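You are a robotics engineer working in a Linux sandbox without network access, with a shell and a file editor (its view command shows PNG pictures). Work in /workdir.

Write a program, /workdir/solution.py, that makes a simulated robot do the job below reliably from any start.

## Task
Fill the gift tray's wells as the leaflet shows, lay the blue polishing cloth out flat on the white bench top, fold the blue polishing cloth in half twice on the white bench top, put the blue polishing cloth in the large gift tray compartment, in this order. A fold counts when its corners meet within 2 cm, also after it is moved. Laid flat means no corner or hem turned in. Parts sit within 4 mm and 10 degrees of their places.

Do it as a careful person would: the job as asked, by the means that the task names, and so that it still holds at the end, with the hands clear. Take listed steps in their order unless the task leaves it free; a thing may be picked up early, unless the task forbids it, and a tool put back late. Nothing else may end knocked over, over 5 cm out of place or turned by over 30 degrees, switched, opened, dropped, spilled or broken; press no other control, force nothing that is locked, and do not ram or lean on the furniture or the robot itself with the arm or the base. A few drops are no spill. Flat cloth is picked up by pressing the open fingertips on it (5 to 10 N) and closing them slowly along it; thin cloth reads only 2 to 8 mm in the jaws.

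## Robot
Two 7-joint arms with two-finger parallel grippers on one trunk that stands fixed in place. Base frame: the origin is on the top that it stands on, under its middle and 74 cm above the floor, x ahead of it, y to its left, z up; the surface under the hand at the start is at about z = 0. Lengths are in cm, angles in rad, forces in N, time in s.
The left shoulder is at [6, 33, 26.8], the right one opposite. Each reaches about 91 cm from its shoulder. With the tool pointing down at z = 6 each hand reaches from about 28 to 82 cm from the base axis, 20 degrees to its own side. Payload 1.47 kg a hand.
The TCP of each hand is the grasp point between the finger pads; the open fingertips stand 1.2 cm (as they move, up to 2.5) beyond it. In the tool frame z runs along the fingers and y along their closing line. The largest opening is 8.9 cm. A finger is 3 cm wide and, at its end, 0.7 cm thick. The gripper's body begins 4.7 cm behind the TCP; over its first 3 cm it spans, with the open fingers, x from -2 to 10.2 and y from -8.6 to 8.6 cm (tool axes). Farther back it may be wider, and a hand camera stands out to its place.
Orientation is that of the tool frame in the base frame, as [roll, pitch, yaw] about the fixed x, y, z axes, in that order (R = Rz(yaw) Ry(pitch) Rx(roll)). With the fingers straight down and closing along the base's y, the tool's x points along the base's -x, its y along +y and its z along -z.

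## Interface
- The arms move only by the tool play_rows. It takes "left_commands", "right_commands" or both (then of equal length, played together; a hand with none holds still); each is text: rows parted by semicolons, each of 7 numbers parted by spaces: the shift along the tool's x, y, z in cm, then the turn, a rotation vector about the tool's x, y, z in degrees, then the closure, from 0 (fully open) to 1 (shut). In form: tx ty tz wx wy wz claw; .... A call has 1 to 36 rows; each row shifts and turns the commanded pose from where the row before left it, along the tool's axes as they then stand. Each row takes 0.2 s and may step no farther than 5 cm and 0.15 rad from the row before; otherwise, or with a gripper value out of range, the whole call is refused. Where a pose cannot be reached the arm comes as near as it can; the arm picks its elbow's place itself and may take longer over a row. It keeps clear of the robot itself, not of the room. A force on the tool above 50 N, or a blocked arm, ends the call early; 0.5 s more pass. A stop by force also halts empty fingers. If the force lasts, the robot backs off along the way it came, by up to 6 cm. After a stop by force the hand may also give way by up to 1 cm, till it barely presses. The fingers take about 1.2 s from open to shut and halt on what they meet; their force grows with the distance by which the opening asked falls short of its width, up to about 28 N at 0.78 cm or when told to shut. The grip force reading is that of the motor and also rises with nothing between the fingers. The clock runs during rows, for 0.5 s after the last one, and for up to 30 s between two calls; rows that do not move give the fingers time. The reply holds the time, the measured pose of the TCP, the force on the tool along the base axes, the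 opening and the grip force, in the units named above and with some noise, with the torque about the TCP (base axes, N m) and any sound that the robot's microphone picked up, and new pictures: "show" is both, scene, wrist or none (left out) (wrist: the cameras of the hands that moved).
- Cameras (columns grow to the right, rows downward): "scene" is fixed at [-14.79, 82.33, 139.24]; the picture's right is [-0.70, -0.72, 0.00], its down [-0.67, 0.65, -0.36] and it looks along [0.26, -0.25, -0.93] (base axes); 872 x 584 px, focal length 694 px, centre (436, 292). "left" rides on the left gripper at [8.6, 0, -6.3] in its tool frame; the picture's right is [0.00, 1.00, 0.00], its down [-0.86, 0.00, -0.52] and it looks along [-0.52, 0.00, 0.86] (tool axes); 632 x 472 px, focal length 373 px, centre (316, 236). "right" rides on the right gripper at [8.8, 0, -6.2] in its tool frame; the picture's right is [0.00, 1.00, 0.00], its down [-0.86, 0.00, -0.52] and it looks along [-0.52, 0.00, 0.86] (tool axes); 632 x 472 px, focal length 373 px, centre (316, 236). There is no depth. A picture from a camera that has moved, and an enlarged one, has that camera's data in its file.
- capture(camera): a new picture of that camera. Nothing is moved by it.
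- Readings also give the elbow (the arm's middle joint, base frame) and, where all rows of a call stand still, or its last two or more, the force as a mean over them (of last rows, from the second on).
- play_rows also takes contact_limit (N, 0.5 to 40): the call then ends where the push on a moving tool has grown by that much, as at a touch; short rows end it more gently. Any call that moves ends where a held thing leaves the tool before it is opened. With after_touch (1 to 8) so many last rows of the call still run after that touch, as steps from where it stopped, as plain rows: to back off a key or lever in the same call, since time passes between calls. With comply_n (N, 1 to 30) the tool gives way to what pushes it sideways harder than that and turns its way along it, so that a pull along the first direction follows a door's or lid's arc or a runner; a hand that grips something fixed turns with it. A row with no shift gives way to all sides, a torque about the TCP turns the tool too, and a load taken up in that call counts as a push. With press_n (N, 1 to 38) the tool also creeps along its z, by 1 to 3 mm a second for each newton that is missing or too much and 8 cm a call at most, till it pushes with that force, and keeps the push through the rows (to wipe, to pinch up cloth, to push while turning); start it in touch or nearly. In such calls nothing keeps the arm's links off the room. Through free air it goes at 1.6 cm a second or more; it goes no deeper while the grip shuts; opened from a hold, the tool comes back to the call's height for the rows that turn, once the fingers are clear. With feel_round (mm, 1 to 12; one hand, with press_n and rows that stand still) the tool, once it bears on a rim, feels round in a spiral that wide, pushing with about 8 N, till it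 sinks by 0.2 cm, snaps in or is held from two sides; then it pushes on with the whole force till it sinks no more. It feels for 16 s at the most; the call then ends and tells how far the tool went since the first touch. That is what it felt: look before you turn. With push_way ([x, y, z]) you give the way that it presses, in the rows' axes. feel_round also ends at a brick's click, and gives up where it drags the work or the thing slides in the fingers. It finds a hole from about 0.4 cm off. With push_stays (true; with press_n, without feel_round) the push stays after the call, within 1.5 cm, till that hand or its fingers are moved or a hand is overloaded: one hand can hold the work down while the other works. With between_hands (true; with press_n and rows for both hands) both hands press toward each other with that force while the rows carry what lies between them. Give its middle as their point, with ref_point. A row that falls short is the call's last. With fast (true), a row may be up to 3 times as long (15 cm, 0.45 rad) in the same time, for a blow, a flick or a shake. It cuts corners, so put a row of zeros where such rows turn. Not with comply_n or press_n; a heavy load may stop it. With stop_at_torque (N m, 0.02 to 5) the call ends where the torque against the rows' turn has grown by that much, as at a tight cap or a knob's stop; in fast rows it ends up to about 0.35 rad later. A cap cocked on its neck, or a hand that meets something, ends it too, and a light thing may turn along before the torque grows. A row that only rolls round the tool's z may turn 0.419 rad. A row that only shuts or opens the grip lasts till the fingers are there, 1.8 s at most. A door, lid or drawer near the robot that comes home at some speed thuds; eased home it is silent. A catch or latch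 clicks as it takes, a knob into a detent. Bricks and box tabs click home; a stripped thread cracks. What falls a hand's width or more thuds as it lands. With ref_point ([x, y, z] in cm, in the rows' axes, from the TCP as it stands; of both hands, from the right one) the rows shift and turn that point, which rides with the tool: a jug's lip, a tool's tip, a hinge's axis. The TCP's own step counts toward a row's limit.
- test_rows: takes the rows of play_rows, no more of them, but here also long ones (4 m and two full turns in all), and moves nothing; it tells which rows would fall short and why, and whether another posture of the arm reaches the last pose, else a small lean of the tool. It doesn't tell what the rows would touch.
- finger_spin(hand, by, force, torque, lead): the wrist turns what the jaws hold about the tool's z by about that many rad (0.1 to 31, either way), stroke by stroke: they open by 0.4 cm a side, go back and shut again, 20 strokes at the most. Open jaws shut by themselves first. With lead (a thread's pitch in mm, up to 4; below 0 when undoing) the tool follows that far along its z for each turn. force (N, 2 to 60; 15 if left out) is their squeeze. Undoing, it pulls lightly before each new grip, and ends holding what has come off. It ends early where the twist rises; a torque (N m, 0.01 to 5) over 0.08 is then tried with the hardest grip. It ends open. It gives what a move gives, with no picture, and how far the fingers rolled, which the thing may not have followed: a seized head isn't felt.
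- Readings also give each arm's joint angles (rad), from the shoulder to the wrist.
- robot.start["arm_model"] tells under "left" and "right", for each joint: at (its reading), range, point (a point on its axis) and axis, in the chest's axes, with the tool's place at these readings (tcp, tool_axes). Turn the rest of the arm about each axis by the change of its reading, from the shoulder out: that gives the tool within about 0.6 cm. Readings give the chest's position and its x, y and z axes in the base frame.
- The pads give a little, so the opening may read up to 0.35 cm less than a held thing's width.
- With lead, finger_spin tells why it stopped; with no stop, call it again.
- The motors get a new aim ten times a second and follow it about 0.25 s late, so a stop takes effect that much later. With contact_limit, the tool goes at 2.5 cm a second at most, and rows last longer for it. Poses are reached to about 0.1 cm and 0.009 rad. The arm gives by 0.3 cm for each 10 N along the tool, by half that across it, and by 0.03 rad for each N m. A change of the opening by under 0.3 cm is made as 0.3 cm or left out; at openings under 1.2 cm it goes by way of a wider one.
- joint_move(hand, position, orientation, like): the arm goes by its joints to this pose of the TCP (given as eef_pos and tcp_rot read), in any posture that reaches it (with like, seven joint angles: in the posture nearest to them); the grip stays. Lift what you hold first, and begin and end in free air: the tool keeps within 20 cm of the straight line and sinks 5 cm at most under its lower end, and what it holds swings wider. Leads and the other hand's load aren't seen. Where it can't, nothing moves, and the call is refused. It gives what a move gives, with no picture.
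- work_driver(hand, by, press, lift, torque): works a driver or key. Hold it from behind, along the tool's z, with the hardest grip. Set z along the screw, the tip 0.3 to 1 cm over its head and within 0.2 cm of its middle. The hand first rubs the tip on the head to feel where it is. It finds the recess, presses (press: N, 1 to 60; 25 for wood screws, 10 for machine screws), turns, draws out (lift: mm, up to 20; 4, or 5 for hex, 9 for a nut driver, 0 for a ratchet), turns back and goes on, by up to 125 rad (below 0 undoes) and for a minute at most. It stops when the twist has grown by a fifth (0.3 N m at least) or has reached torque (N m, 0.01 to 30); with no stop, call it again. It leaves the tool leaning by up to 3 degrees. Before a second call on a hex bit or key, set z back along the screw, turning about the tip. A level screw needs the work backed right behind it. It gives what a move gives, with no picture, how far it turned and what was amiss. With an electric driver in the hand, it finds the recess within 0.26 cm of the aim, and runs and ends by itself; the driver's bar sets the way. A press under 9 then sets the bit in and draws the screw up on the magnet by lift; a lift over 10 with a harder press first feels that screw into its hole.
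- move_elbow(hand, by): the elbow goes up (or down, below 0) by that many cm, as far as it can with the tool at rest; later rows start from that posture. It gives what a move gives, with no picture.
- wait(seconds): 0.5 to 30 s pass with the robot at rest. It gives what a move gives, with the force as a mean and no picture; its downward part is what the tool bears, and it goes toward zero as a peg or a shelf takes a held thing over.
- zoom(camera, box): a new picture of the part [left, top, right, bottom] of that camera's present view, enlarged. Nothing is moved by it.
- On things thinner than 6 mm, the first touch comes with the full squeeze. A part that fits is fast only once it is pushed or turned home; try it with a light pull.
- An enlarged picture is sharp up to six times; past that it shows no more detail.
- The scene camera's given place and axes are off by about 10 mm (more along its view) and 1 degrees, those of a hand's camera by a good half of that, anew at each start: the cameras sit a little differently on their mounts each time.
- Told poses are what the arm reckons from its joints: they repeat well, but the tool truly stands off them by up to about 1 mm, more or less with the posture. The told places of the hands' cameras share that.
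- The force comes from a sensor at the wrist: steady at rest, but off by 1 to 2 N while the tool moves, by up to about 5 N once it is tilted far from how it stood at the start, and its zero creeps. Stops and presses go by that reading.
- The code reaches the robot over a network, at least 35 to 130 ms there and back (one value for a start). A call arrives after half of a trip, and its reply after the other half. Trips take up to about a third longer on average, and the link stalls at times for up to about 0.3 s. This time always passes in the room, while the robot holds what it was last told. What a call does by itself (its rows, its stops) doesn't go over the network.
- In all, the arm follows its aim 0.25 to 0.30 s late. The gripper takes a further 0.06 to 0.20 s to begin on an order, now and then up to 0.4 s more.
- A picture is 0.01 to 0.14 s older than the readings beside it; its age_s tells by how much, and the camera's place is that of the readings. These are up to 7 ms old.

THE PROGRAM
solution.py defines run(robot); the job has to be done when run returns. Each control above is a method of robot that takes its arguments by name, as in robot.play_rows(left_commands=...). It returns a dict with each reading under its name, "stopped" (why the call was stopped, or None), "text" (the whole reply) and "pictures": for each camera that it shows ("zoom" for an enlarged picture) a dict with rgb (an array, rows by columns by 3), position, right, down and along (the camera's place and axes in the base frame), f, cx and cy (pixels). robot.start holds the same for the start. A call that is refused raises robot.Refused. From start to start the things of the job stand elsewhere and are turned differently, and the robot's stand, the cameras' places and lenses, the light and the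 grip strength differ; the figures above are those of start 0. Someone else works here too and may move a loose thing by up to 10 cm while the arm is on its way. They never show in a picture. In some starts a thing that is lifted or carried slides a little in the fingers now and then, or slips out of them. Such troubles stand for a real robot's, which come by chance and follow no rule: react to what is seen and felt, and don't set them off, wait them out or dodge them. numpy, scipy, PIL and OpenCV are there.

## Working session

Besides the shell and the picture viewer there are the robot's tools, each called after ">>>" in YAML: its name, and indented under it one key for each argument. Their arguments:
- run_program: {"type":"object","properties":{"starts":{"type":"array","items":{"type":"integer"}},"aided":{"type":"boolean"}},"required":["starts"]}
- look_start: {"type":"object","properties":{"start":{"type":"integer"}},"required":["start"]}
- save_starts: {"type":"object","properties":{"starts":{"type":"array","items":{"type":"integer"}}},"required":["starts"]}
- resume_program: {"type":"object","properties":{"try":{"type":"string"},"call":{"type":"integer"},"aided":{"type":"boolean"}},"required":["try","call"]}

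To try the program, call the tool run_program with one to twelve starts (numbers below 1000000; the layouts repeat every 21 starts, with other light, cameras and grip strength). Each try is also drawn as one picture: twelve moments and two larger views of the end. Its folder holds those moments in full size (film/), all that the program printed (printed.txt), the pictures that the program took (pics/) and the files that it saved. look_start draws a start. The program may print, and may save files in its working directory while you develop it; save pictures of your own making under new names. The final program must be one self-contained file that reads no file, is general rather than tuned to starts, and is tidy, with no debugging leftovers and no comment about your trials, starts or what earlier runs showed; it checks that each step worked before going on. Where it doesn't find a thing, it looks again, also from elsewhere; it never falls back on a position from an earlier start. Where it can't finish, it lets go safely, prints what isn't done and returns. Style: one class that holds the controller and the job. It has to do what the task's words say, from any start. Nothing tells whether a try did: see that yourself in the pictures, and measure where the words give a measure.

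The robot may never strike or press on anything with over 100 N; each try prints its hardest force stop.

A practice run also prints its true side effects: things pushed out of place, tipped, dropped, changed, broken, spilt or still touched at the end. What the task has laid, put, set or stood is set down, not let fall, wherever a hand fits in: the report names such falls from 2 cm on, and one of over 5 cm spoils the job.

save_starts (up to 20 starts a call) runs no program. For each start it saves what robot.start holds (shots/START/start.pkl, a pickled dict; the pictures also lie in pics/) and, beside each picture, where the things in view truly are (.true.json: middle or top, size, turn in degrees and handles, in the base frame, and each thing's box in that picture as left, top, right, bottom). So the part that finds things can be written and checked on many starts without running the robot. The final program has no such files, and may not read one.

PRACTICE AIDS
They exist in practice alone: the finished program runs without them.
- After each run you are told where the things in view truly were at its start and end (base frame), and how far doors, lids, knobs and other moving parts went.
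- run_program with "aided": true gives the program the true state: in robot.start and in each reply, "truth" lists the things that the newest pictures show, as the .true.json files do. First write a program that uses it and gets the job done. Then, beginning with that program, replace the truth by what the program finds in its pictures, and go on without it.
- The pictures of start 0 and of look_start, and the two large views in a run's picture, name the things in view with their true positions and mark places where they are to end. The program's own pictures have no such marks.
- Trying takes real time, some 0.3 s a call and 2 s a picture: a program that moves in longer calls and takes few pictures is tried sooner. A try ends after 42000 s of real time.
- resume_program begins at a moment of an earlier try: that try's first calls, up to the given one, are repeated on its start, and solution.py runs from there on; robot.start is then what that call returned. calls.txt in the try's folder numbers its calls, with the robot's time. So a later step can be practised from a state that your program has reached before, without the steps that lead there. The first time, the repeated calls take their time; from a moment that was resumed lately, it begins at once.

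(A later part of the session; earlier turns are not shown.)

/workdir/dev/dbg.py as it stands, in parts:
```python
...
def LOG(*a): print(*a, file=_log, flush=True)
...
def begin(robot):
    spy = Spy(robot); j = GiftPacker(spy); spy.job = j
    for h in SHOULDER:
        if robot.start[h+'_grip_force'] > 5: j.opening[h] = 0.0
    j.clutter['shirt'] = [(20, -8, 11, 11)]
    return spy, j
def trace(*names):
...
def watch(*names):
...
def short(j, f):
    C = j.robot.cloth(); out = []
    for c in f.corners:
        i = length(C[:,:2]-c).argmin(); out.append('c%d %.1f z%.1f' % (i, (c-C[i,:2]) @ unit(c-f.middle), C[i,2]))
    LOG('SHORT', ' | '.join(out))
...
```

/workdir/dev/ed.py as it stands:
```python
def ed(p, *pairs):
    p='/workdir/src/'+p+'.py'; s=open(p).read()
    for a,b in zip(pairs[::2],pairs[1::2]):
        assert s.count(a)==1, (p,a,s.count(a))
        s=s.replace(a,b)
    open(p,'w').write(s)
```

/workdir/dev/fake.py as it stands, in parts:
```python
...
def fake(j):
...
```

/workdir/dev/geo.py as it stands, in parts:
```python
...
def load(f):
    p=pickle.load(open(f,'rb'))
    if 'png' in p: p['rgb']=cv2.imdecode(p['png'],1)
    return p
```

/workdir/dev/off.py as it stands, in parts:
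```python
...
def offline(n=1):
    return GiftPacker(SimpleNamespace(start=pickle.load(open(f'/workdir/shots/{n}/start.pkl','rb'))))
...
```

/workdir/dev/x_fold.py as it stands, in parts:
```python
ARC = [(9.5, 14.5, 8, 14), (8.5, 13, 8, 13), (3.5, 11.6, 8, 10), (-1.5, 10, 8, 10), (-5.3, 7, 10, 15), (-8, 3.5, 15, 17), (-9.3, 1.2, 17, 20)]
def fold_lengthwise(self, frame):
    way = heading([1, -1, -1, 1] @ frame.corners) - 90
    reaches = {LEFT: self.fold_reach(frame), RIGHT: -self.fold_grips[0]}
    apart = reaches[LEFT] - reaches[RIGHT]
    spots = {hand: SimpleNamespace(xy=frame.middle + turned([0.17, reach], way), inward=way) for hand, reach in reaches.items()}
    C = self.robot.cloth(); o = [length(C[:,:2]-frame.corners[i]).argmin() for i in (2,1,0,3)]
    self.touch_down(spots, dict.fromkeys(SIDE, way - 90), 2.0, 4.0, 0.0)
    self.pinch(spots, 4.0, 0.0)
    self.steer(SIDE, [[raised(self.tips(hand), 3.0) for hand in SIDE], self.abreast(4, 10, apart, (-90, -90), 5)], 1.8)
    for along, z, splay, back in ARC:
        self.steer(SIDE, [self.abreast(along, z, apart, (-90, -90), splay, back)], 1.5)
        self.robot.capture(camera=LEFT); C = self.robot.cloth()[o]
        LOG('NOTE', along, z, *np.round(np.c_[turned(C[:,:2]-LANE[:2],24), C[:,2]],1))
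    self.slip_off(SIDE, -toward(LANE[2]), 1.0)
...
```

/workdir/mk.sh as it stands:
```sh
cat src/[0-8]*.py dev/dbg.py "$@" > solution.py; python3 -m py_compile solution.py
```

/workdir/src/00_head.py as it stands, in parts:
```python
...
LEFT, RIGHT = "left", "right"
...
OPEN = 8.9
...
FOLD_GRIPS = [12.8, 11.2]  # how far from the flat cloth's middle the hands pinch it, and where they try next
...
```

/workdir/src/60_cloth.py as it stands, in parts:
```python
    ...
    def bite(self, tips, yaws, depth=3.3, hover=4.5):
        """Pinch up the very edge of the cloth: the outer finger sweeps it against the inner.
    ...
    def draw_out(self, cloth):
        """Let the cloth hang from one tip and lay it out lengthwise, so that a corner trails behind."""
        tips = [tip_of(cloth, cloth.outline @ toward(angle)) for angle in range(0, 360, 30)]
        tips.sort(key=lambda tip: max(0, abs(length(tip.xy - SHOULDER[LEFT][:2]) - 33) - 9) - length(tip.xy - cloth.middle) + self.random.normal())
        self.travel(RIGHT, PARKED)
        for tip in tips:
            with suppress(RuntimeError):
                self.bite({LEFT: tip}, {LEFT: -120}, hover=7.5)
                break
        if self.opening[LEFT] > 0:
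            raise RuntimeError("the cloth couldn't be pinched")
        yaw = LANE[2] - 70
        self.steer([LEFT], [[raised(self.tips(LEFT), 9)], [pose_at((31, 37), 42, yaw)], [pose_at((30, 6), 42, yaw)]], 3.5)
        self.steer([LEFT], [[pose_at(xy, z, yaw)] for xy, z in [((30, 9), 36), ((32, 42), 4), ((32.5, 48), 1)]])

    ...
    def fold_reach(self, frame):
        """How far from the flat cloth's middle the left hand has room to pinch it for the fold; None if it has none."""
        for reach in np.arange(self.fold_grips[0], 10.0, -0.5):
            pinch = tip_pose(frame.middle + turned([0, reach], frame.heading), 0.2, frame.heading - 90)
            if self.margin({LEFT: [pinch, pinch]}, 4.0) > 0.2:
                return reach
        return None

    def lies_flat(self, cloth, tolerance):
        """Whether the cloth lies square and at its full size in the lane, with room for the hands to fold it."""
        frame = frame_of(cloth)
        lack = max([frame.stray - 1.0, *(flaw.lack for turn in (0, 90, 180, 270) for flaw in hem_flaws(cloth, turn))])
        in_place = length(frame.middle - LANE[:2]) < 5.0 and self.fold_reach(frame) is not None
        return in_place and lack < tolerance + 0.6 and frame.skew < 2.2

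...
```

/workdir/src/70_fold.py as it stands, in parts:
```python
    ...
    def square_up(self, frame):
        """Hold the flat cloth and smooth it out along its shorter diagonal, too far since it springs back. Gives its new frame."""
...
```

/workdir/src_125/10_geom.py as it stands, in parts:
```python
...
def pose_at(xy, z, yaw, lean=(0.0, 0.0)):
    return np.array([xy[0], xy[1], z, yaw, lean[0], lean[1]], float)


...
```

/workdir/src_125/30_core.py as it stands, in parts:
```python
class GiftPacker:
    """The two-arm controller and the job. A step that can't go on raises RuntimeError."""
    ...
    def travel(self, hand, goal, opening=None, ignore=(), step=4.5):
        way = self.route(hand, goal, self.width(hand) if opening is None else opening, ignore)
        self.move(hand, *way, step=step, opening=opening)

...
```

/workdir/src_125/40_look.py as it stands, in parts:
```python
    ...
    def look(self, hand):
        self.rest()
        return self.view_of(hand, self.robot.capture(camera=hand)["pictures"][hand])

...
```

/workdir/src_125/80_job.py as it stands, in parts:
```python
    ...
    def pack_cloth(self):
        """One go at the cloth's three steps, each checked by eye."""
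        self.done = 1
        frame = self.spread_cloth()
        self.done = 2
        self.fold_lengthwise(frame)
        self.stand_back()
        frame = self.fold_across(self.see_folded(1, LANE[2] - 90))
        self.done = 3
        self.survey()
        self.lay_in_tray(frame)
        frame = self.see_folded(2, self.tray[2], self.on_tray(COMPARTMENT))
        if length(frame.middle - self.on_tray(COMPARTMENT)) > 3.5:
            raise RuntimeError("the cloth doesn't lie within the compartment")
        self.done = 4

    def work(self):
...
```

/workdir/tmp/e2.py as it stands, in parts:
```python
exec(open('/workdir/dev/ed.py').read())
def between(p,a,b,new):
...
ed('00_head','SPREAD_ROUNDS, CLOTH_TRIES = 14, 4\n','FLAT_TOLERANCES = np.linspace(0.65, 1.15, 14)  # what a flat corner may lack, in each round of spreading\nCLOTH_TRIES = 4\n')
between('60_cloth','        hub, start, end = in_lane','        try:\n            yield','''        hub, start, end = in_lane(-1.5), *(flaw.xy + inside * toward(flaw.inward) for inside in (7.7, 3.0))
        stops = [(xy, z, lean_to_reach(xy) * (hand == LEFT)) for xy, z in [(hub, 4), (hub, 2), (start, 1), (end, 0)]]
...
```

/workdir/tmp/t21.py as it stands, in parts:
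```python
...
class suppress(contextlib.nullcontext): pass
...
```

View /workdir/tmp/a.png

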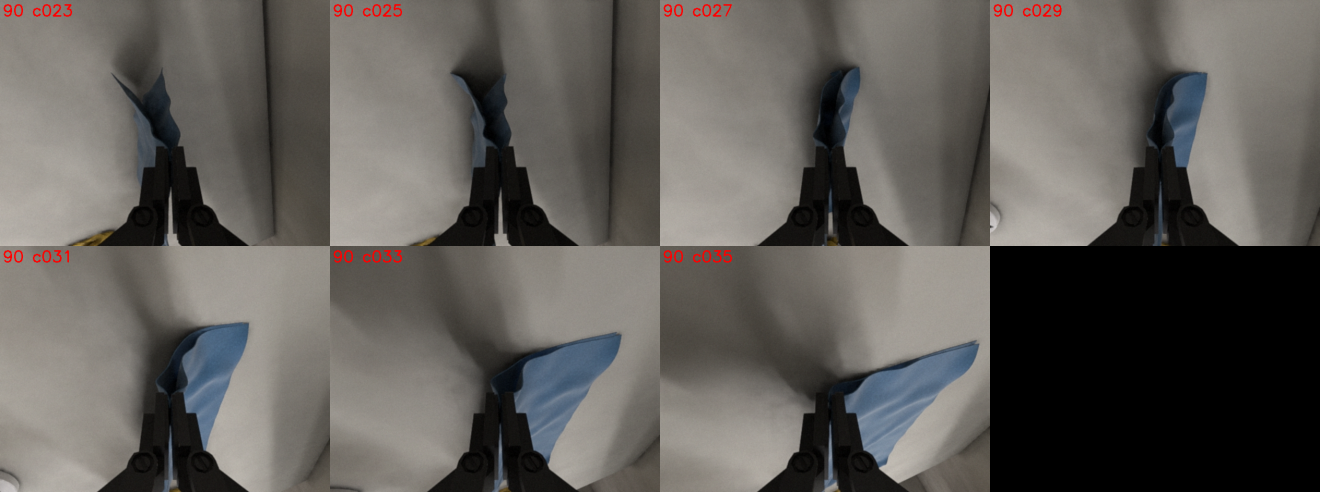

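```bash
cd /workdir && python3 - <<'E'
exec(open('dev/ed.py').read())
ed('70_fold','(3.5, 11.6, 8, 10), (-1.5, 10, 8, 10), (-5.3, 7, 10, 15), (-8, 3.5, 15, 17), (-9.3, 1.2, 17, 20)]','(2.5, 12.5, 8, 10), (-2, 11, 8, 10), (-5.3, 7.7, 10, 15), (-8, 3.8, 15, 17), (-9.3, 1.2, 17, 20)]',
'LEFT: self.fold_reach(frame), RIGHT','LEFT: self.fold_reach(frame) or 10.0, RIGHT')
ed('60_cloth','''        for tip in tips:
            with suppress(RuntimeError):
                self.bite({LEFT: tip}, {LEFT: -120}, hover=7.5)
                break
''','''        depth = 3.3
        for tip in tips:
            with suppress(RuntimeError):
                if depth > 5.0 or self.bite({LEFT: tip}, {LEFT: -120}, depth, 7.5):
                    break
                depth += 0.8
''','frame.skew < 2.2','frame.skew < 2.5')
ed('80_job','self.fold_lengthwise(frame)','self.fold_lengthwise(self.square_up(frame))')
E
cat > dev/e39.py <<'E'
_fw = GiftPacker.fill_wells
GiftPacker.fill_wells = lambda j: (_fw(j), LOG('FILLED', j.filled))
_fl = GiftPacker.fold_lengthwise
GiftPacker.fold_lengthwise = lambda j, f: (short(j, f), _fl(j, f))
_pat = GiftPacker.pat
def closeup(j, places):
    _pat(j, places)
    with suppress(RuntimeError):
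        j.travel(LEFT, pose_at(places[-1] + [0, 0], 11, -90), OPEN); j.look(LEFT)
GiftPacker.pat = closeup
@guarded
def run(robot):
    s, j = begin(robot); j.clutter = {}
    trace('hang', 'bite'); watch('fold_lengthwise>steer', 'fold_across>slip_off', 'fold_across>steer', 'lay_in_tray>move')
    j.work(); print('DONE')
E
cat > tmp/t24.py <<'E'
exec(open('/workdir/dev/ds.py').read()); exec(open('/workdir/dev/fake.py').read())
import io,contextlib
for n,a,now,f in pickle.load(open('/workdir/tmp/flats.pkl','rb')):
    j=offline(); vars(j).update(a); j.now=now; j.fold_grips=list(FOLD_GRIPS); fake(j); b=io.StringIO()
    with contextlib.redirect_stdout(b):
        try: j.fold_lengthwise(f); e='ok'
        except Exception as x: e=str(x)
    ms=[(float(x[1]),x[0]) for x in re.findall(r'(\S+) m=(\S+)',b.getvalue())]
    if e!='ok' or min(ms)[0]<-0.25: print(n,e,min(ms))
E
python3 tmp/t24.py; sh mk.sh dev/e39.py; cp -r src src_136
```

```text
(no output)
```

>>> run_program:
  starts: [99,100,101,102,103,104,105,106,107,108,109,111]
  aided: true

```text
start 99: the program ran to its end; ended at 1027 s after 539 calls; force stops 0; side effects: none; picture: runs/136_start99/film.png
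truly, at the start (base frame, cm): gift tray middle [16.4, 70.4, 1.1], turned -87.0 degrees; napkin ring middle [34.5, 51.3, 1.4], turned -61.0 degrees; thimble middle [36.1, 44.8, 1.4], turned -70.0 degrees; napkin ring middle [38.1, 69.9, 1.4], turned -86.0 degrees; pill pot middle [26.1, 32.1, 1.6], turned -68.0 degrees; polish phial middle [37.9, 59.2, 2.6], turned -89.0 degrees; brooch mount middle [9.2, 94.3, 1.3], turned -89.0 degrees; blue polishing cloth middle [19.5, 44.7, 1.6], its own corners [[13.7, 49.4, 0.1], [9.6, 43.4, 1.0], [29.2, 41.0, 0.1], [22.7, 53.4, 0.1]], 26% lying open; white bench top top [29.6, 19.2, 0.0], turned -90.0 degrees; large gift tray compartment top [10.1, 70.1, 0.4], turned -87.0 degrees; yellow t-shirt middle [19.9, -7.1, 3.2], its own corners (two of the hem, then the upper outer ends) [[12.0, -7.5, 0.1], [19.2, -6.7, 0.1], [24.8, -16.9, 0.1], [14.4, 0.6, 0.1]], the middle of its top edge [28.3, -9.3, 0.5], 20% lying open
truly, at the end (base frame, cm): gift tray middle [16.4, 70.4, 1.1], turned -87.0 degrees; napkin ring middle [22.6, 77.0, 1.9], turned -92.0 degrees; thimble middle [22.9, 70.6, 1.9], turned -70.0 degrees; napkin ring middle [23.3, 64.3, 1.9], turned -129.0 degrees; pill pot middle [28.7, 77.4, 2.1], turned -155.0 degrees; polish phial middle [29.1, 71.0, 3.1], turned -89.0 degrees; brooch mount middle [29.3, 64.6, 1.8], turned -88.0 degrees; blue polishing cloth middle [10.5, 69.9, 0.8], its own corners [[2.9, 76.4, 1.2], [3.3, 76.2, 0.6], [3.2, 76.0, 1.2], [3.3, 76.5, 1.2]], 26% lying open; white bench top top [29.6, 19.2, 0.0], turned -90.0 degrees; large gift tray compartment top [10.1, 70.1, 0.4], turned -87.0 degrees; yellow t-shirt middle [19.9, -7.1, 3.2], its own corners (two of the hem, then the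 upper outer ends) [[12.0, -7.5, 0.1], [19.2, -6.7, 0.1], [24.8, -16.9, 0.1], [14.4, 0.6, 0.1]], the middle of its top edge [28.3, -9.3, 0.5], 20% lying open; leaflet middle [52.1, 72.1, 13.3], turned -88.0 degrees
DONE

start 100: the program ran to its end; ended at 741 s after 388 calls; force stops 0; side effects: none; picture: runs/136_start100/film.png
truly, at the start (base frame, cm): gift tray middle [16.3, 73.0, 1.1], turned -93.0 degrees; napkin ring middle [37.5, 50.2, 1.4], turned -75.0 degrees; thimble middle [35.0, 39.5, 1.4], turned -111.0 degrees; napkin ring middle [25.9, 58.0, 1.4], turned -98.0 degrees; pill pot middle [29.4, 51.1, 1.6], turned -95.0 degrees; polish phial middle [38.1, 60.3, 2.6], turned -76.0 degrees; brooch mount middle [20.4, 88.4, 1.3], turned -129.0 degrees; blue polishing cloth middle [19.5, 44.7, 1.6], its own corners [[13.7, 49.4, 0.1], [9.6, 43.4, 1.0], [29.2, 41.0, 0.1], [22.7, 53.4, 0.1]], 26% lying open; white bench top top [29.6, 19.2, 0.0], turned -90.0 degrees; large gift tray compartment top [10.0, 73.3, 0.4], turned -93.0 degrees; yellow t-shirt middle [19.9, -7.1, 3.2], its own corners (two of the hem, then the upper outer ends) [[12.0, -7.5, 0.1], [19.2, -6.7, 0.1], [24.8, -16.9, 0.1], [14.4, 0.6, 0.1]], the middle of its top edge [28.3, -9.3, 0.5], 20% lying open
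truly, at the end (base frame, cm): gift tray middle [16.3, 73.0, 1.1], turned -93.0 degrees; napkin ring middle [22.6, 66.2, 1.9], turned -18.0 degrees; thimble middle [22.8, 72.5, 1.9], turned -125.0 degrees; napkin ring middle [23.3, 79.0, 1.9], turned -127.0 degrees; pill pot middle [29.3, 78.6, 2.1], turned 161.0 degrees; polish phial middle [28.9, 72.2, 3.1], turned -61.0 degrees; brooch mount middle [28.6, 65.9, 1.8], turned -93.0 degrees; blue polishing cloth middle [10.9, 73.0, 0.9], its own corners [[4.4, 80.6, 0.6], [5.0, 80.0, 0.6], [3.6, 79.5, 1.4], [3.6, 78.8, 1.1]], 27% lying open; white bench top top [29.6, 19.2, 0.0], turned -90.0 degrees; large gift tray compartment top [10.0, 73.3, 0.4], turned -93.0 degrees; yellow t-shirt middle [19.9, -7.1, 3.2], its own corners (two of the hem, then the upper outer ends) [[12.0, -7.5, 0.1], [19.2, -6.7, 0.1], [24.8, -16.9, 0.1], [14.4, 0.6, 0.1]], the middle of its top edge [28.3, -9.3, 0.5], 20% lying open; leaflet middle [51.7, 71.3, 13.3], turned -92.0 degrees
DONE

start 101: the program ran to its end; ended at 251 s after 161 calls; force stops 0; side effects: none; picture: runs/136_start101/film.png
truly, at the start (base frame, cm): gift tray middle [15.7, 76.9, 1.1], turned -93.0 degrees; napkin ring middle [45.7, 46.1, 1.4], turned -96.0 degrees; thimble middle [33.5, 24.6, 1.4], turned -91.0 degrees; napkin ring middle [30.7, 56.6, 1.4], turned -63.0 degrees; pill pot middle [37.7, 43.9, 1.6], turned -99.0 degrees; polish phial middle [39.3, 59.9, 2.6], turned -77.0 degrees; brooch mount middle [25.5, 94.2, 1.3], turned -112.0 degrees; blue polishing cloth middle [19.5, 44.7, 1.6], its own corners [[13.7, 49.4, 0.1], [9.6, 43.4, 1.0], [29.2, 41.0, 0.1], [22.7, 53.4, 0.1]], 26% lying open; white bench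 top top [29.6, 19.2, 0.0], turned -90.0 degrees; large gift tray compartment top [9.5, 77.3, 0.4], turned -93.0 degrees; yellow t-shirt middle [19.9, -7.1, 3.2], its own corners (two of the hem, then the upper outer ends) [[12.0, -7.5, 0.1], [19.2, -6.7, 0.1], [24.8, -16.9, 0.1], [14.4, 0.6, 0.1]], the middle of its top edge [28.3, -9.3, 0.5], 20% lying open
truly, at the end (base frame, cm): gift tray middle [15.8, 77.0, 1.1], turned -93.0 degrees; napkin ring middle [45.7, 46.1, 1.4], turned -96.0 degrees; napkin ring middle [30.7, 56.6, 1.4], turned -63.0 degrees; pill pot middle [28.8, 82.7, 2.1], turned 161.0 degrees; polish phial middle [28.5, 76.2, 3.1], turned -92.0 degrees; brooch mount middle [28.2, 70.0, 1.8], turned -93.0 degrees; blue polishing cloth middle [19.5, 44.7, 1.6], its own corners [[13.7, 49.4, 0.1], [9.6, 43.4, 1.0], [29.2, 41.0, 0.1], [22.7, 53.4, 0.1]], 26% lying open; large gift tray compartment top [9.5, 77.3, 0.4], turned -93.0 degrees; yellow t-shirt middle [19.9, -7.1, 3.2], its own corners (two of the hem, then the upper outer ends) [[12.0, -7.5, 0.1], [19.2, -6.7, 0.1], [24.8, -16.9, 0.1], [14.4, 0.6, 0.1]], the middle of its top edge [28.3, -9.3, 0.5], 20% lying open; leaflet middle [52.7, 74.1, 13.3], turned -91.0 degrees
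FAIL RuntimeError('no upright thimble was found')

start 102: the program ran to its end; ended at 1888 s after 829 calls; force stops 0; side effects: none; picture: runs/136_start102/film.png
truly, at the start (base frame, cm): gift tray middle [14.7, 68.6, 1.1], turned -81.0 degrees; napkin ring middle [48.5, 38.5, 1.4], turned -78.0 degrees; thimble middle [37.7, 27.1, 1.4], turned -66.0 degrees; napkin ring middle [36.2, 68.7, 1.4], turned -73.0 degrees; pill pot middle [38.9, 44.3, 1.6], turned -122.0 degrees; polish phial middle [30.5, 49.9, 2.6], turned -78.0 degrees; brooch mount middle [13.7, 90.0, 1.3], turned -102.0 degrees; blue polishing cloth middle [19.5, 44.7, 1.6], its own corners [[13.6, 49.4, 0.1], [9.6, 43.4, 1.0], [29.2, 41.0, 0.1], [22.7, 53.4, 0.1]], 26% lying open; white bench top top [29.6, 19.2, 0.0], turned -90.0 degrees; large gift tray compartment top [8.5, 67.6, 0.4], turned -81.0 degrees; yellow t-shirt middle [19.9, -7.1, 3.2], its own corners (two of the hem, then the upper outer ends) [[12.0, -7.5, 0.1], [19.2, -6.7, 0.1], [24.8, -16.9, 0.1], [14.4, 0.6, 0.1]], the middle of its top edge [28.3, -9.3, 0.5], 20% lying open
truly, at the end (base frame, cm): gift tray middle [14.7, 68.6, 1.1], turned -81.0 degrees; napkin ring middle [20.3, 76.0, 1.9], turned -92.0 degrees; thimble middle [21.2, 69.7, 1.9], turned -66.0 degrees; napkin ring middle [22.2, 63.3, 1.9], turned -89.0 degrees; pill pot middle [26.2, 77.0, 2.1], turned 118.0 degrees; polish phial middle [27.3, 70.7, 3.1], turned -78.0 degrees; brooch mount middle [28.3, 64.3, 1.8], turned -81.0 degrees; blue polishing cloth middle [9.0, 66.9, 1.1], its own corners [[2.1, 73.1, 0.6], [1.9, 71.8, 1.7], [1.4, 72.5, 1.3], [1.5, 72.6, 0.6]], 24% lying open; large gift tray compartment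 top [8.5, 67.7, 0.4], turned -81.0 degrees; yellow t-shirt middle [19.9, -7.1, 3.2], its own corners (two of the hem, then the upper outer ends) [[12.0, -7.5, 0.1], [19.2, -6.7, 0.1], [24.8, -16.9, 0.1], [14.4, 0.6, 0.1]], the middle of its top edge [28.3, -9.3, 0.5], 20% lying open; leaflet middle [50.6, 73.0, 13.3], turned -89.0 degrees
DONE

start 103: the program ran to its end; ended at 778 s after 401 calls; force stops 0; side effects: none; picture: runs/136_start103/film.png
truly, at the start (base frame, cm): gift tray middle [13.9, 77.6, 1.1], turned -82.0 degrees; napkin ring middle [33.3, 50.1, 1.4], turned -52.0 degrees; thimble middle [39.2, 33.8, 1.4], turned -88.0 degrees; napkin ring middle [39.6, 66.6, 1.4], turned -102.0 degrees; pill pot middle [33.7, 42.8, 1.6], turned -66.0 degrees; polish phial middle [32.5, 59.2, 2.6], turned -78.0 degrees; brooch mount middle [19.9, 95.6, 1.3], turned -92.0 degrees; blue polishing cloth middle [19.5, 44.7, 1.6], its own corners [[13.7, 49.4, 0.1], [9.6, 43.4, 1.0], [29.2, 41.0, 0.1], [22.7, 53.4, 0.1]], 26% lying open; white bench top top [29.6, 19.2, 0.0], turned -90.0 degrees; large gift tray compartment top [7.7, 76.7, 0.4], turned -82.0 degrees; yellow t-shirt middle [19.9, -7.1, 3.2], its own corners (two of the hem, then the upper outer ends) [[12.0, -7.5, 0.1], [19.2, -6.7, 0.1], [24.8, -16.9, 0.1], [14.4, 0.6, 0.1]], the middle of its top edge [28.3, -9.3, 0.5], 20% lying open
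truly, at the end (base frame, cm): gift tray middle [14.0, 77.6, 1.1], turned -82.0 degrees; napkin ring middle [19.6, 85.0, 1.9], turned -68.0 degrees; thimble middle [20.6, 78.6, 1.9], turned -89.0 degrees; napkin ring middle [21.4, 72.3, 1.9], turned -102.0 degrees; pill pot middle [25.7, 85.7, 2.1], turned -155.0 degrees; polish phial middle [26.5, 79.5, 3.1], turned -77.0 degrees; brooch mount middle [27.4, 73.1, 1.8], turned -82.0 degrees; blue polishing cloth middle [8.3, 76.7, 0.9], its own corners [[0.8, 82.8, 0.6], [1.2, 83.0, 0.6], [0.3, 81.6, 1.6], [0.3, 81.8, 1.1]], 26% lying open; white bench top top [29.6, 19.2, 0.0], turned -90.0 degrees; large gift tray compartment top [7.8, 76.7, 0.4], turned -82.0 degrees; yellow t-shirt middle [19.9, -7.1, 3.2], its own corners (two of the hem, then the upper outer ends) [[12.0, -7.5, 0.1], [19.2, -6.7, 0.1], [24.8, -16.9, 0.1], [14.4, 0.6, 0.1]], the middle of its top edge [28.3, -9.3, 0.5], 20% lying open; leaflet middle [53.1, 68.0, 13.3], turned -90.0 degrees
DONE

start 104: the program ran to its end; ended at 1333 s after 714 calls; force stops 0; side effects: none; picture: runs/136_start104/film.png
truly, at the start (base frame, cm): gift tray middle [17.0, 71.0, 1.1], turned -91.0 degrees; napkin ring middle [44.6, 38.6, 1.4], turned -110.0 degrees; thimble middle [30.4, 31.5, 1.4], turned -62.0 degrees; napkin ring middle [38.3, 68.0, 1.4], turned -80.0 degrees; pill pot middle [34.0, 41.2, 1.6], turned -107.0 degrees; polish phial middle [31.7, 53.7, 2.6], turned -107.0 degrees; brooch mount middle [21.5, 89.5, 1.3], turned -82.0 degrees; blue polishing cloth middle [19.5, 44.7, 1.6], its own corners [[13.7, 49.4, 0.1], [9.6, 43.4, 1.0], [29.2, 41.0, 0.1], [22.7, 53.4, 0.1]], 26% lying open; white bench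 top top [29.6, 19.2, 0.0], turned -90.0 degrees; large gift tray compartment top [10.8, 71.0, 0.4], turned -91.0 degrees; yellow t-shirt middle [19.9, -7.1, 3.2], its own corners (two of the hem, then the upper outer ends) [[12.0, -7.5, 0.1], [19.2, -6.7, 0.1], [24.8, -16.9, 0.1], [14.4, 0.6, 0.1]], the middle of its top edge [28.3, -9.3, 0.5], 20% lying open
truly, at the end (base frame, cm): gift tray middle [17.1, 70.9, 1.1], turned -91.0 degrees; napkin ring middle [23.5, 64.4, 1.9], turned -124.0 degrees; thimble middle [23.7, 70.8, 1.9], turned -63.0 degrees; napkin ring middle [23.7, 77.3, 1.9], turned 160.0 degrees; pill pot middle [29.9, 77.1, 2.1], turned 178.0 degrees; polish phial middle [29.7, 70.7, 3.1], turned -107.0 degrees; brooch mount middle [29.7, 64.4, 1.8], turned -91.0 degrees; blue polishing cloth middle [12.6, 67.9, 2.7], its own corners [[5.8, 64.5, 0.7], [8.3, 74.6, 0.6], [6.4, 78.1, 1.2], [3.5, 73.9, 1.6]], 28% lying open; white bench top top [29.6, 19.2, 0.0], turned -90.0 degrees; large gift tray compartment top [10.8, 71.0, 0.4], turned -91.0 degrees; leaflet middle [52.1, 75.0, 13.3], turned -89.0 degrees; folded yellow t-shirt middle [16.7, -49.5, 3.1], turned -89.0 degrees; yellow t-shirt middle [19.9, -7.1, 3.2], its own corners (two of the hem, then the upper outer ends) [[12.0, -7.5, 0.1], [19.2, -6.7, 0.1], [24.8, -16.9, 0.1], [14.4, 0.6, 0.1]], the middle of its top edge [28.3, -9.3, 0.5], 20% lying open; folded yellow t-shirt middle [16.6, -50.3, 1.0], turned -91.0 degrees
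FAIL RuntimeError("the cloth couldn't be laid flat")

start 105: the program ran to its end; ended at 1155 s after 557 calls; force stops 0; side effects: none; picture: runs/136_start105/film.png
truly, at the start (base frame, cm): gift tray middle [23.1, 80.3, 1.1], turned -88.0 degrees; napkin ring middle [45.9, 43.6, 1.4], turned -110.0 degrees; thimble middle [36.8, 26.2, 1.4], turned -66.0 degrees; napkin ring middle [30.1, 62.7, 1.4], turned -126.0 degrees; pill pot middle [29.4, 32.3, 1.6], turned -116.0 degrees; polish phial middle [34.5, 46.4, 2.6], turned -54.0 degrees; brooch mount middle [10.3, 95.4, 1.3], turned -62.0 degrees; blue polishing cloth middle [19.5, 44.7, 1.6], its own corners [[13.7, 49.4, 0.1], [9.6, 43.4, 1.0], [29.2, 41.0, 0.1], [22.7, 53.4, 0.1]], 26% lying open; white bench top top [29.6, 19.2, 0.0], turned -90.0 degrees; large gift tray compartment top [16.8, 80.1, 0.4], turned -88.0 degrees; yellow t-shirt middle [19.9, -7.1, 3.2], its own corners (two of the hem, then the upper outer ends) [[12.0, -7.5, 0.1], [19.2, -6.7, 0.1], [24.8, -16.9, 0.1], [14.4, 0.6, 0.1]], the middle of its top edge [28.3, -9.3, 0.5], 20% lying open
truly, at the end (base frame, cm): gift tray middle [23.1, 80.4, 1.1], turned -88.0 degrees; napkin ring middle [30.0, 74.2, 1.9], turned -110.0 degrees; thimble middle [29.7, 80.5, 1.9], turned -66.0 degrees; napkin ring middle [29.5, 86.9, 1.9], turned -141.0 degrees; pill pot middle [35.6, 87.2, 2.1], turned -116.0 degrees; polish phial middle [35.8, 80.7, 3.1], turned -54.0 degrees; brooch mount middle [36.1, 74.4, 1.8], turned -88.0 degrees; blue polishing cloth middle [16.9, 82.0, 1.3], its own corners [[10.9, 74.9, 0.7], [10.6, 74.7, 0.6], [11.4, 74.6, 0.8], [11.0, 74.0, 0.7]], 24% lying open; white bench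 top top [29.6, 19.2, 0.0], turned -90.0 degrees; large gift tray compartment top [16.9, 80.2, 0.4], turned -88.0 degrees; yellow t-shirt middle [19.9, -7.1, 3.2], its own corners (two of the hem, then the upper outer ends) [[12.0, -7.5, 0.1], [19.2, -6.7, 0.1], [24.8, -16.9, 0.1], [14.4, 0.6, 0.1]], the middle of its top edge [28.3, -9.3, 0.5], 20% lying open; leaflet middle [52.0, 72.0, 13.3], turned -88.0 degrees
DONE

start 106: the program ran to its end; ended at 718 s after 380 calls; force stops 0; side effects: none; picture: runs/136_start106/film.png
truly, at the start (base frame, cm): gift tray middle [14.2, 76.0, 1.1], turned -89.0 degrees; napkin ring middle [31.1, 48.4, 1.4], turned -72.0 degrees; thimble middle [28.2, 27.5, 1.4], turned -91.0 degrees; napkin ring middle [27.9, 58.0, 1.4], turned -84.0 degrees; pill pot middle [35.2, 41.5, 1.6], turned -100.0 degrees; brooch mount middle [17.9, 93.6, 1.3], turned -98.0 degrees; blue polishing cloth middle [19.5, 44.7, 1.6], its own corners [[13.6, 49.4, 0.1], [9.6, 43.4, 1.0], [29.2, 41.0, 0.1], [22.7, 53.4, 0.1]], 26% lying open; white bench top top [29.6, 19.2, 0.0], turned -90.0 degrees; large gift tray compartment top [8.0, 75.9, 0.4], turned -89.0 degrees; yellow t-shirt middle [19.9, -7.1, 3.2], its own corners (two of the hem, then the upper outer ends) [[12.0, -7.5, 0.1], [19.2, -6.7, 0.1], [24.8, -16.9, 0.1], [14.4, 0.6, 0.1]], the middle of its top edge [28.3, -9.3, 0.5], 20% lying open
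truly, at the end (base frame, cm): gift tray middle [14.2, 76.0, 1.1], turned -89.0 degrees; napkin ring middle [20.8, 82.5, 1.9], turned -77.0 degrees; thimble middle [20.8, 76.2, 1.9], turned -31.0 degrees; napkin ring middle [20.9, 69.7, 1.9], turned -98.0 degrees; pill pot middle [26.8, 82.6, 2.1], turned 166.0 degrees; polish phial middle [26.9, 76.2, 3.1], turned -79.0 degrees; brooch mount middle [27.1, 69.8, 1.8], turned -89.0 degrees; blue polishing cloth middle [8.2, 75.9, 0.8], its own corners [[0.9, 82.0, 0.7], [1.0, 82.7, 0.6], [1.1, 82.0, 1.5], [1.1, 82.2, 1.2]], 26% lying open; white bench top top [29.6, 19.2, 0.0], turned -90.0 degrees; large gift tray compartment top [8.0, 75.9, 0.4], turned -89.0 degrees; yellow t-shirt middle [19.9, -7.1, 3.2], its own corners (two of the hem, then the upper outer ends) [[12.0, -7.5, 0.1], [19.2, -6.7, 0.1], [24.8, -16.9, 0.1], [14.4, 0.6, 0.1]], the middle of its top edge [28.3, -9.3, 0.5], 20% lying open; leaflet middle [52.2, 75.8, 13.3], turned -93.0 degrees
DONE

start 107: the program ran to its end; ended at 754 s after 391 calls; force stops 0; side effects: none; picture: runs/136_start107/film.png
truly, at the start (base frame, cm): gift tray middle [16.7, 78.7, 1.1], turned -90.0 degrees; napkin ring middle [36.5, 51.2, 1.4], turned -115.0 degrees; thimble middle [41.9, 33.0, 1.4], turned -81.0 degrees; napkin ring middle [31.8, 61.0, 1.4], turned -109.0 degrees; pill pot middle [33.7, 41.7, 1.6], turned -77.0 degrees; polish phial middle [24.8, 63.9, 2.6], turned -66.0 degrees; brooch mount middle [17.0, 93.6, 1.3], turned -89.0 degrees; blue polishing cloth middle [19.5, 44.7, 1.6], its own corners [[13.6, 49.4, 0.1], [9.6, 43.4, 1.0], [29.2, 41.0, 0.1], [22.7, 53.4, 0.1]], 26% lying open; white bench top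 top [29.6, 19.2, 0.0], turned -90.0 degrees; large gift tray compartment top [10.5, 78.7, 0.4], turned -90.0 degrees; yellow t-shirt middle [19.9, -7.1, 3.2], its own corners (two of the hem, then the upper outer ends) [[12.0, -7.5, 0.1], [19.2, -6.7, 0.1], [24.8, -16.9, 0.1], [14.4, 0.6, 0.1]], the middle of its top edge [28.3, -9.3, 0.5], 20% lying open
truly, at the end (base frame, cm): gift tray middle [16.7, 78.7, 1.1], turned -90.0 degrees; napkin ring middle [23.3, 72.4, 1.9], turned -115.0 degrees; thimble middle [23.3, 78.8, 1.9], turned -96.0 degrees; napkin ring middle [23.4, 85.1, 1.9], turned -123.0 degrees; pill pot middle [29.4, 85.1, 2.1], turned -152.0 degrees; polish phial middle [29.4, 78.7, 3.1], turned -66.0 degrees; brooch mount middle [29.4, 72.3, 1.8], turned -90.0 degrees; blue polishing cloth middle [10.9, 78.9, 0.8], its own corners [[3.9, 72.3, 0.7], [3.8, 72.3, 0.6], [5.3, 71.6, 1.9], [4.8, 71.7, 1.1]], 25% lying open; white bench top top [29.6, 19.2, 0.0], turned -90.0 degrees; large gift tray compartment top [10.5, 78.7, 0.4], turned -90.0 degrees; yellow t-shirt middle [19.9, -7.1, 3.2], its own corners (two of the hem, then the upper outer ends) [[12.0, -7.5, 0.1], [19.2, -6.7, 0.1], [24.8, -16.9, 0.1], [14.4, 0.6, 0.1]], the middle of its top edge [28.3, -9.3, 0.5], 20% lying open; leaflet middle [51.7, 72.5, 13.3], turned -93.0 degrees
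DONE

start 108: the program ran to its end; ended at 1461 s after 696 calls; force stops 0; side effects: none; picture: runs/136_start108/film.png
truly, at the start (base frame, cm): gift tray middle [24.7, 80.4, 1.1], turned -92.0 degrees; napkin ring middle [38.3, 51.7, 1.4], turned -97.0 degrees; thimble middle [38.3, 28.3, 1.4], turned -91.0 degrees; napkin ring middle [34.8, 64.2, 1.4], turned -72.0 degrees; pill pot middle [27.7, 32.5, 1.6], turned -110.0 degrees; polish phial middle [28.1, 52.6, 2.6], turned -91.0 degrees; brooch mount middle [4.1, 95.1, 1.3], turned -110.0 degrees; blue polishing cloth middle [19.5, 44.7, 1.6], its own corners [[13.6, 49.4, 0.1], [9.6, 43.4, 1.0], [29.2, 41.0, 0.1], [22.7, 53.4, 0.1]], 26% lying open; white bench top top [29.6, 19.2, 0.0], turned -90.0 degrees; large gift tray compartment top [18.5, 80.6, 0.4], turned -92.0 degrees; yellow t-shirt middle [19.9, -7.1, 3.2], its own corners (two of the hem, then the upper outer ends) [[12.0, -7.5, 0.1], [19.2, -6.7, 0.1], [24.8, -16.9, 0.1], [14.4, 0.6, 0.1]], the middle of its top edge [28.3, -9.3, 0.5], 20% lying open
truly, at the end (base frame, cm): gift tray middle [24.8, 80.4, 1.1], turned -92.0 degrees; napkin ring middle [31.1, 73.8, 1.9], turned -123.0 degrees; thimble middle [31.3, 80.1, 1.9], turned -106.0 degrees; napkin ring middle [31.6, 86.6, 1.9], turned -86.0 degrees; pill pot middle [37.7, 86.4, 2.1], turned -95.0 degrees; polish phial middle [37.5, 80.0, 3.1], turned -90.0 degrees; brooch mount middle [37.2, 73.5, 1.8], turned -92.0 degrees; blue polishing cloth middle [19.2, 81.1, 1.3], its own corners [[12.7, 75.6, 1.7], [12.2, 74.8, 1.4], [12.0, 74.3, 1.5], [12.3, 74.9, 1.2]], 24% lying open; large gift tray compartment top [18.5, 80.6, 0.4], turned -92.0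 degrees; yellow t-shirt middle [19.9, -7.1, 3.2], its own corners (two of the hem, then the upper outer ends) [[12.0, -7.5, 0.1], [19.2, -6.7, 0.1], [24.8, -16.9, 0.1], [14.4, 0.6, 0.1]], the middle of its top edge [28.3, -9.3, 0.5], 20% lying open; leaflet middle [53.0, 70.0, 13.3], turned -90.0 degrees
DONE

start 109: the program ran to its end; ended at 1035 s after 519 calls; force stops 0; side effects: none; picture: runs/136_start109/film.png
truly, at the start (base frame, cm): gift tray middle [17.0, 79.8, 1.1], turned -86.0 degrees; napkin ring middle [31.5, 54.1, 1.4], turned -62.0 degrees; thimble middle [26.7, 22.9, 1.4], turned -83.0 degrees; napkin ring middle [27.5, 64.3, 1.4], turned -63.0 degrees; pill pot middle [44.6, 34.2, 1.6], turned -109.0 degrees; polish phial middle [37.8, 55.9, 2.6], turned -105.0 degrees; brooch mount middle [9.8, 95.5, 1.3], turned -82.0 degrees; blue polishing cloth middle [19.5, 44.7, 1.6], its own corners [[13.7, 49.4, 0.1], [9.6, 43.4, 1.0], [29.2, 41.0, 0.1], [22.7, 53.4, 0.1]], 26% lying open; white bench top top [29.6, 19.2, 0.0], turned -90.0 degrees; large gift tray compartment top [10.7, 79.3, 0.4], turned -86.0 degrees; yellow t-shirt middle [19.9, -7.1, 3.2], its own corners (two of the hem, then the upper outer ends) [[12.0, -7.5, 0.1], [19.2, -6.7, 0.1], [24.8, -16.9, 0.1], [14.4, 0.6, 0.1]], the middle of its top edge [28.3, -9.3, 0.5], 20% lying open
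truly, at the end (base frame, cm): gift tray middle [17.0, 79.7, 1.1], turned -86.0 degrees; napkin ring middle [24.0, 73.9, 1.9], turned -78.0 degrees; thimble middle [23.6, 80.3, 1.9], turned 82.0 degrees; napkin ring middle [23.1, 86.6, 1.9], turned -78.0 degrees; pill pot middle [29.2, 87.0, 2.1], turned -154.0 degrees; polish phial middle [29.7, 80.7, 3.1], turned -105.0 degrees; brooch mount middle [30.1, 74.3, 1.8], turned -86.0 degrees; blue polishing cloth middle [11.4, 79.3, 1.1], its own corners [[4.9, 86.0, 0.6], [4.0, 85.5, 0.6], [3.4, 85.2, 0.6], [3.6, 84.2, 1.3]], 26% lying open; white bench top top [29.6, 19.2, 0.0], turned -90.0 degrees; large gift tray compartment top [10.7, 79.3, 0.4], turned -86.0 degrees; yellow t-shirt middle [19.9, -7.1, 3.2], its own corners (two of the hem, then the upper outer ends) [[12.0, -7.5, 0.1], [19.2, -6.7, 0.1], [24.8, -16.9, 0.1], [14.4, 0.6, 0.1]], the middle of its top edge [28.3, -9.3, 0.5], 20% lying open; leaflet middle [52.6, 62.2, 13.3], turned -88.0 degrees
DONE

start 111: the program ran to its end; ended at 732 s after 378 calls; force stops 0; side effects: none; picture: runs/136_start111/film.png
truly, at the start (base frame, cm): gift tray middle [14.4, 67.2, 1.1], turned -78.0 degrees; napkin ring middle [37.0, 52.8, 1.4], turned -93.0 degrees; thimble middle [31.0, 26.9, 1.4], turned -69.0 degrees; napkin ring middle [36.8, 63.3, 1.4], turned -87.0 degrees; pill pot middle [43.8, 41.3, 1.6], turned -58.0 degrees; polish phial middle [31.4, 50.9, 2.6], turned -102.0 degrees; brooch mount middle [2.7, 91.4, 1.3], turned -72.0 degrees; blue polishing cloth middle [19.5, 44.7, 1.6], its own corners [[13.7, 49.4, 0.1], [9.6, 43.4, 1.0], [29.2, 41.0, 0.1], [22.7, 53.4, 0.1]], 26% lying open; white bench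 top top [29.6, 19.2, 0.0], turned -90.0 degrees; large gift tray compartment top [8.3, 65.9, 0.4], turned -78.0 degrees; yellow t-shirt middle [19.9, -7.1, 3.2], its own corners (two of the hem, then the upper outer ends) [[12.0, -7.5, 0.1], [19.2, -6.7, 0.1], [24.8, -16.9, 0.1], [14.4, 0.6, 0.1]], the middle of its top edge [28.3, -9.3, 0.5], 20% lying open
truly, at the end (base frame, cm): gift tray middle [14.5, 67.2, 1.1], turned -78.0 degrees; napkin ring middle [22.2, 62.4, 1.9], turned -106.0 degrees; thimble middle [20.9, 68.6, 1.9], turned -70.0 degrees; napkin ring middle [19.6, 74.8, 1.9], turned -98.0 degrees; pill pot middle [25.6, 76.1, 2.1], turned 152.0 degrees; polish phial middle [26.9, 69.9, 3.1], turned -105.0 degrees; brooch mount middle [28.2, 63.6, 1.8], turned -78.0 degrees; blue polishing cloth middle [8.9, 65.9, 1.0], its own corners [[0.6, 71.1, 0.7], [0.8, 70.7, 0.6], [0.5, 70.8, 1.6], [0.7, 70.5, 1.2]], 25% lying open; white bench top top [29.6, 19.2, 0.0], turned -90.0 degrees; large gift tray compartment top [8.3, 65.9, 0.4], turned -78.0 degrees; yellow t-shirt middle [19.9, -7.1, 3.2], its own corners (two of the hem, then the upper outer ends) [[12.0, -7.5, 0.1], [19.2, -6.7, 0.1], [24.8, -16.9, 0.1], [14.4, 0.6, 0.1]], the middle of its top edge [28.3, -9.3, 0.5], 20% lying open; leaflet middle [51.3, 68.9, 13.3], turned -90.0 degrees
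DONE
```

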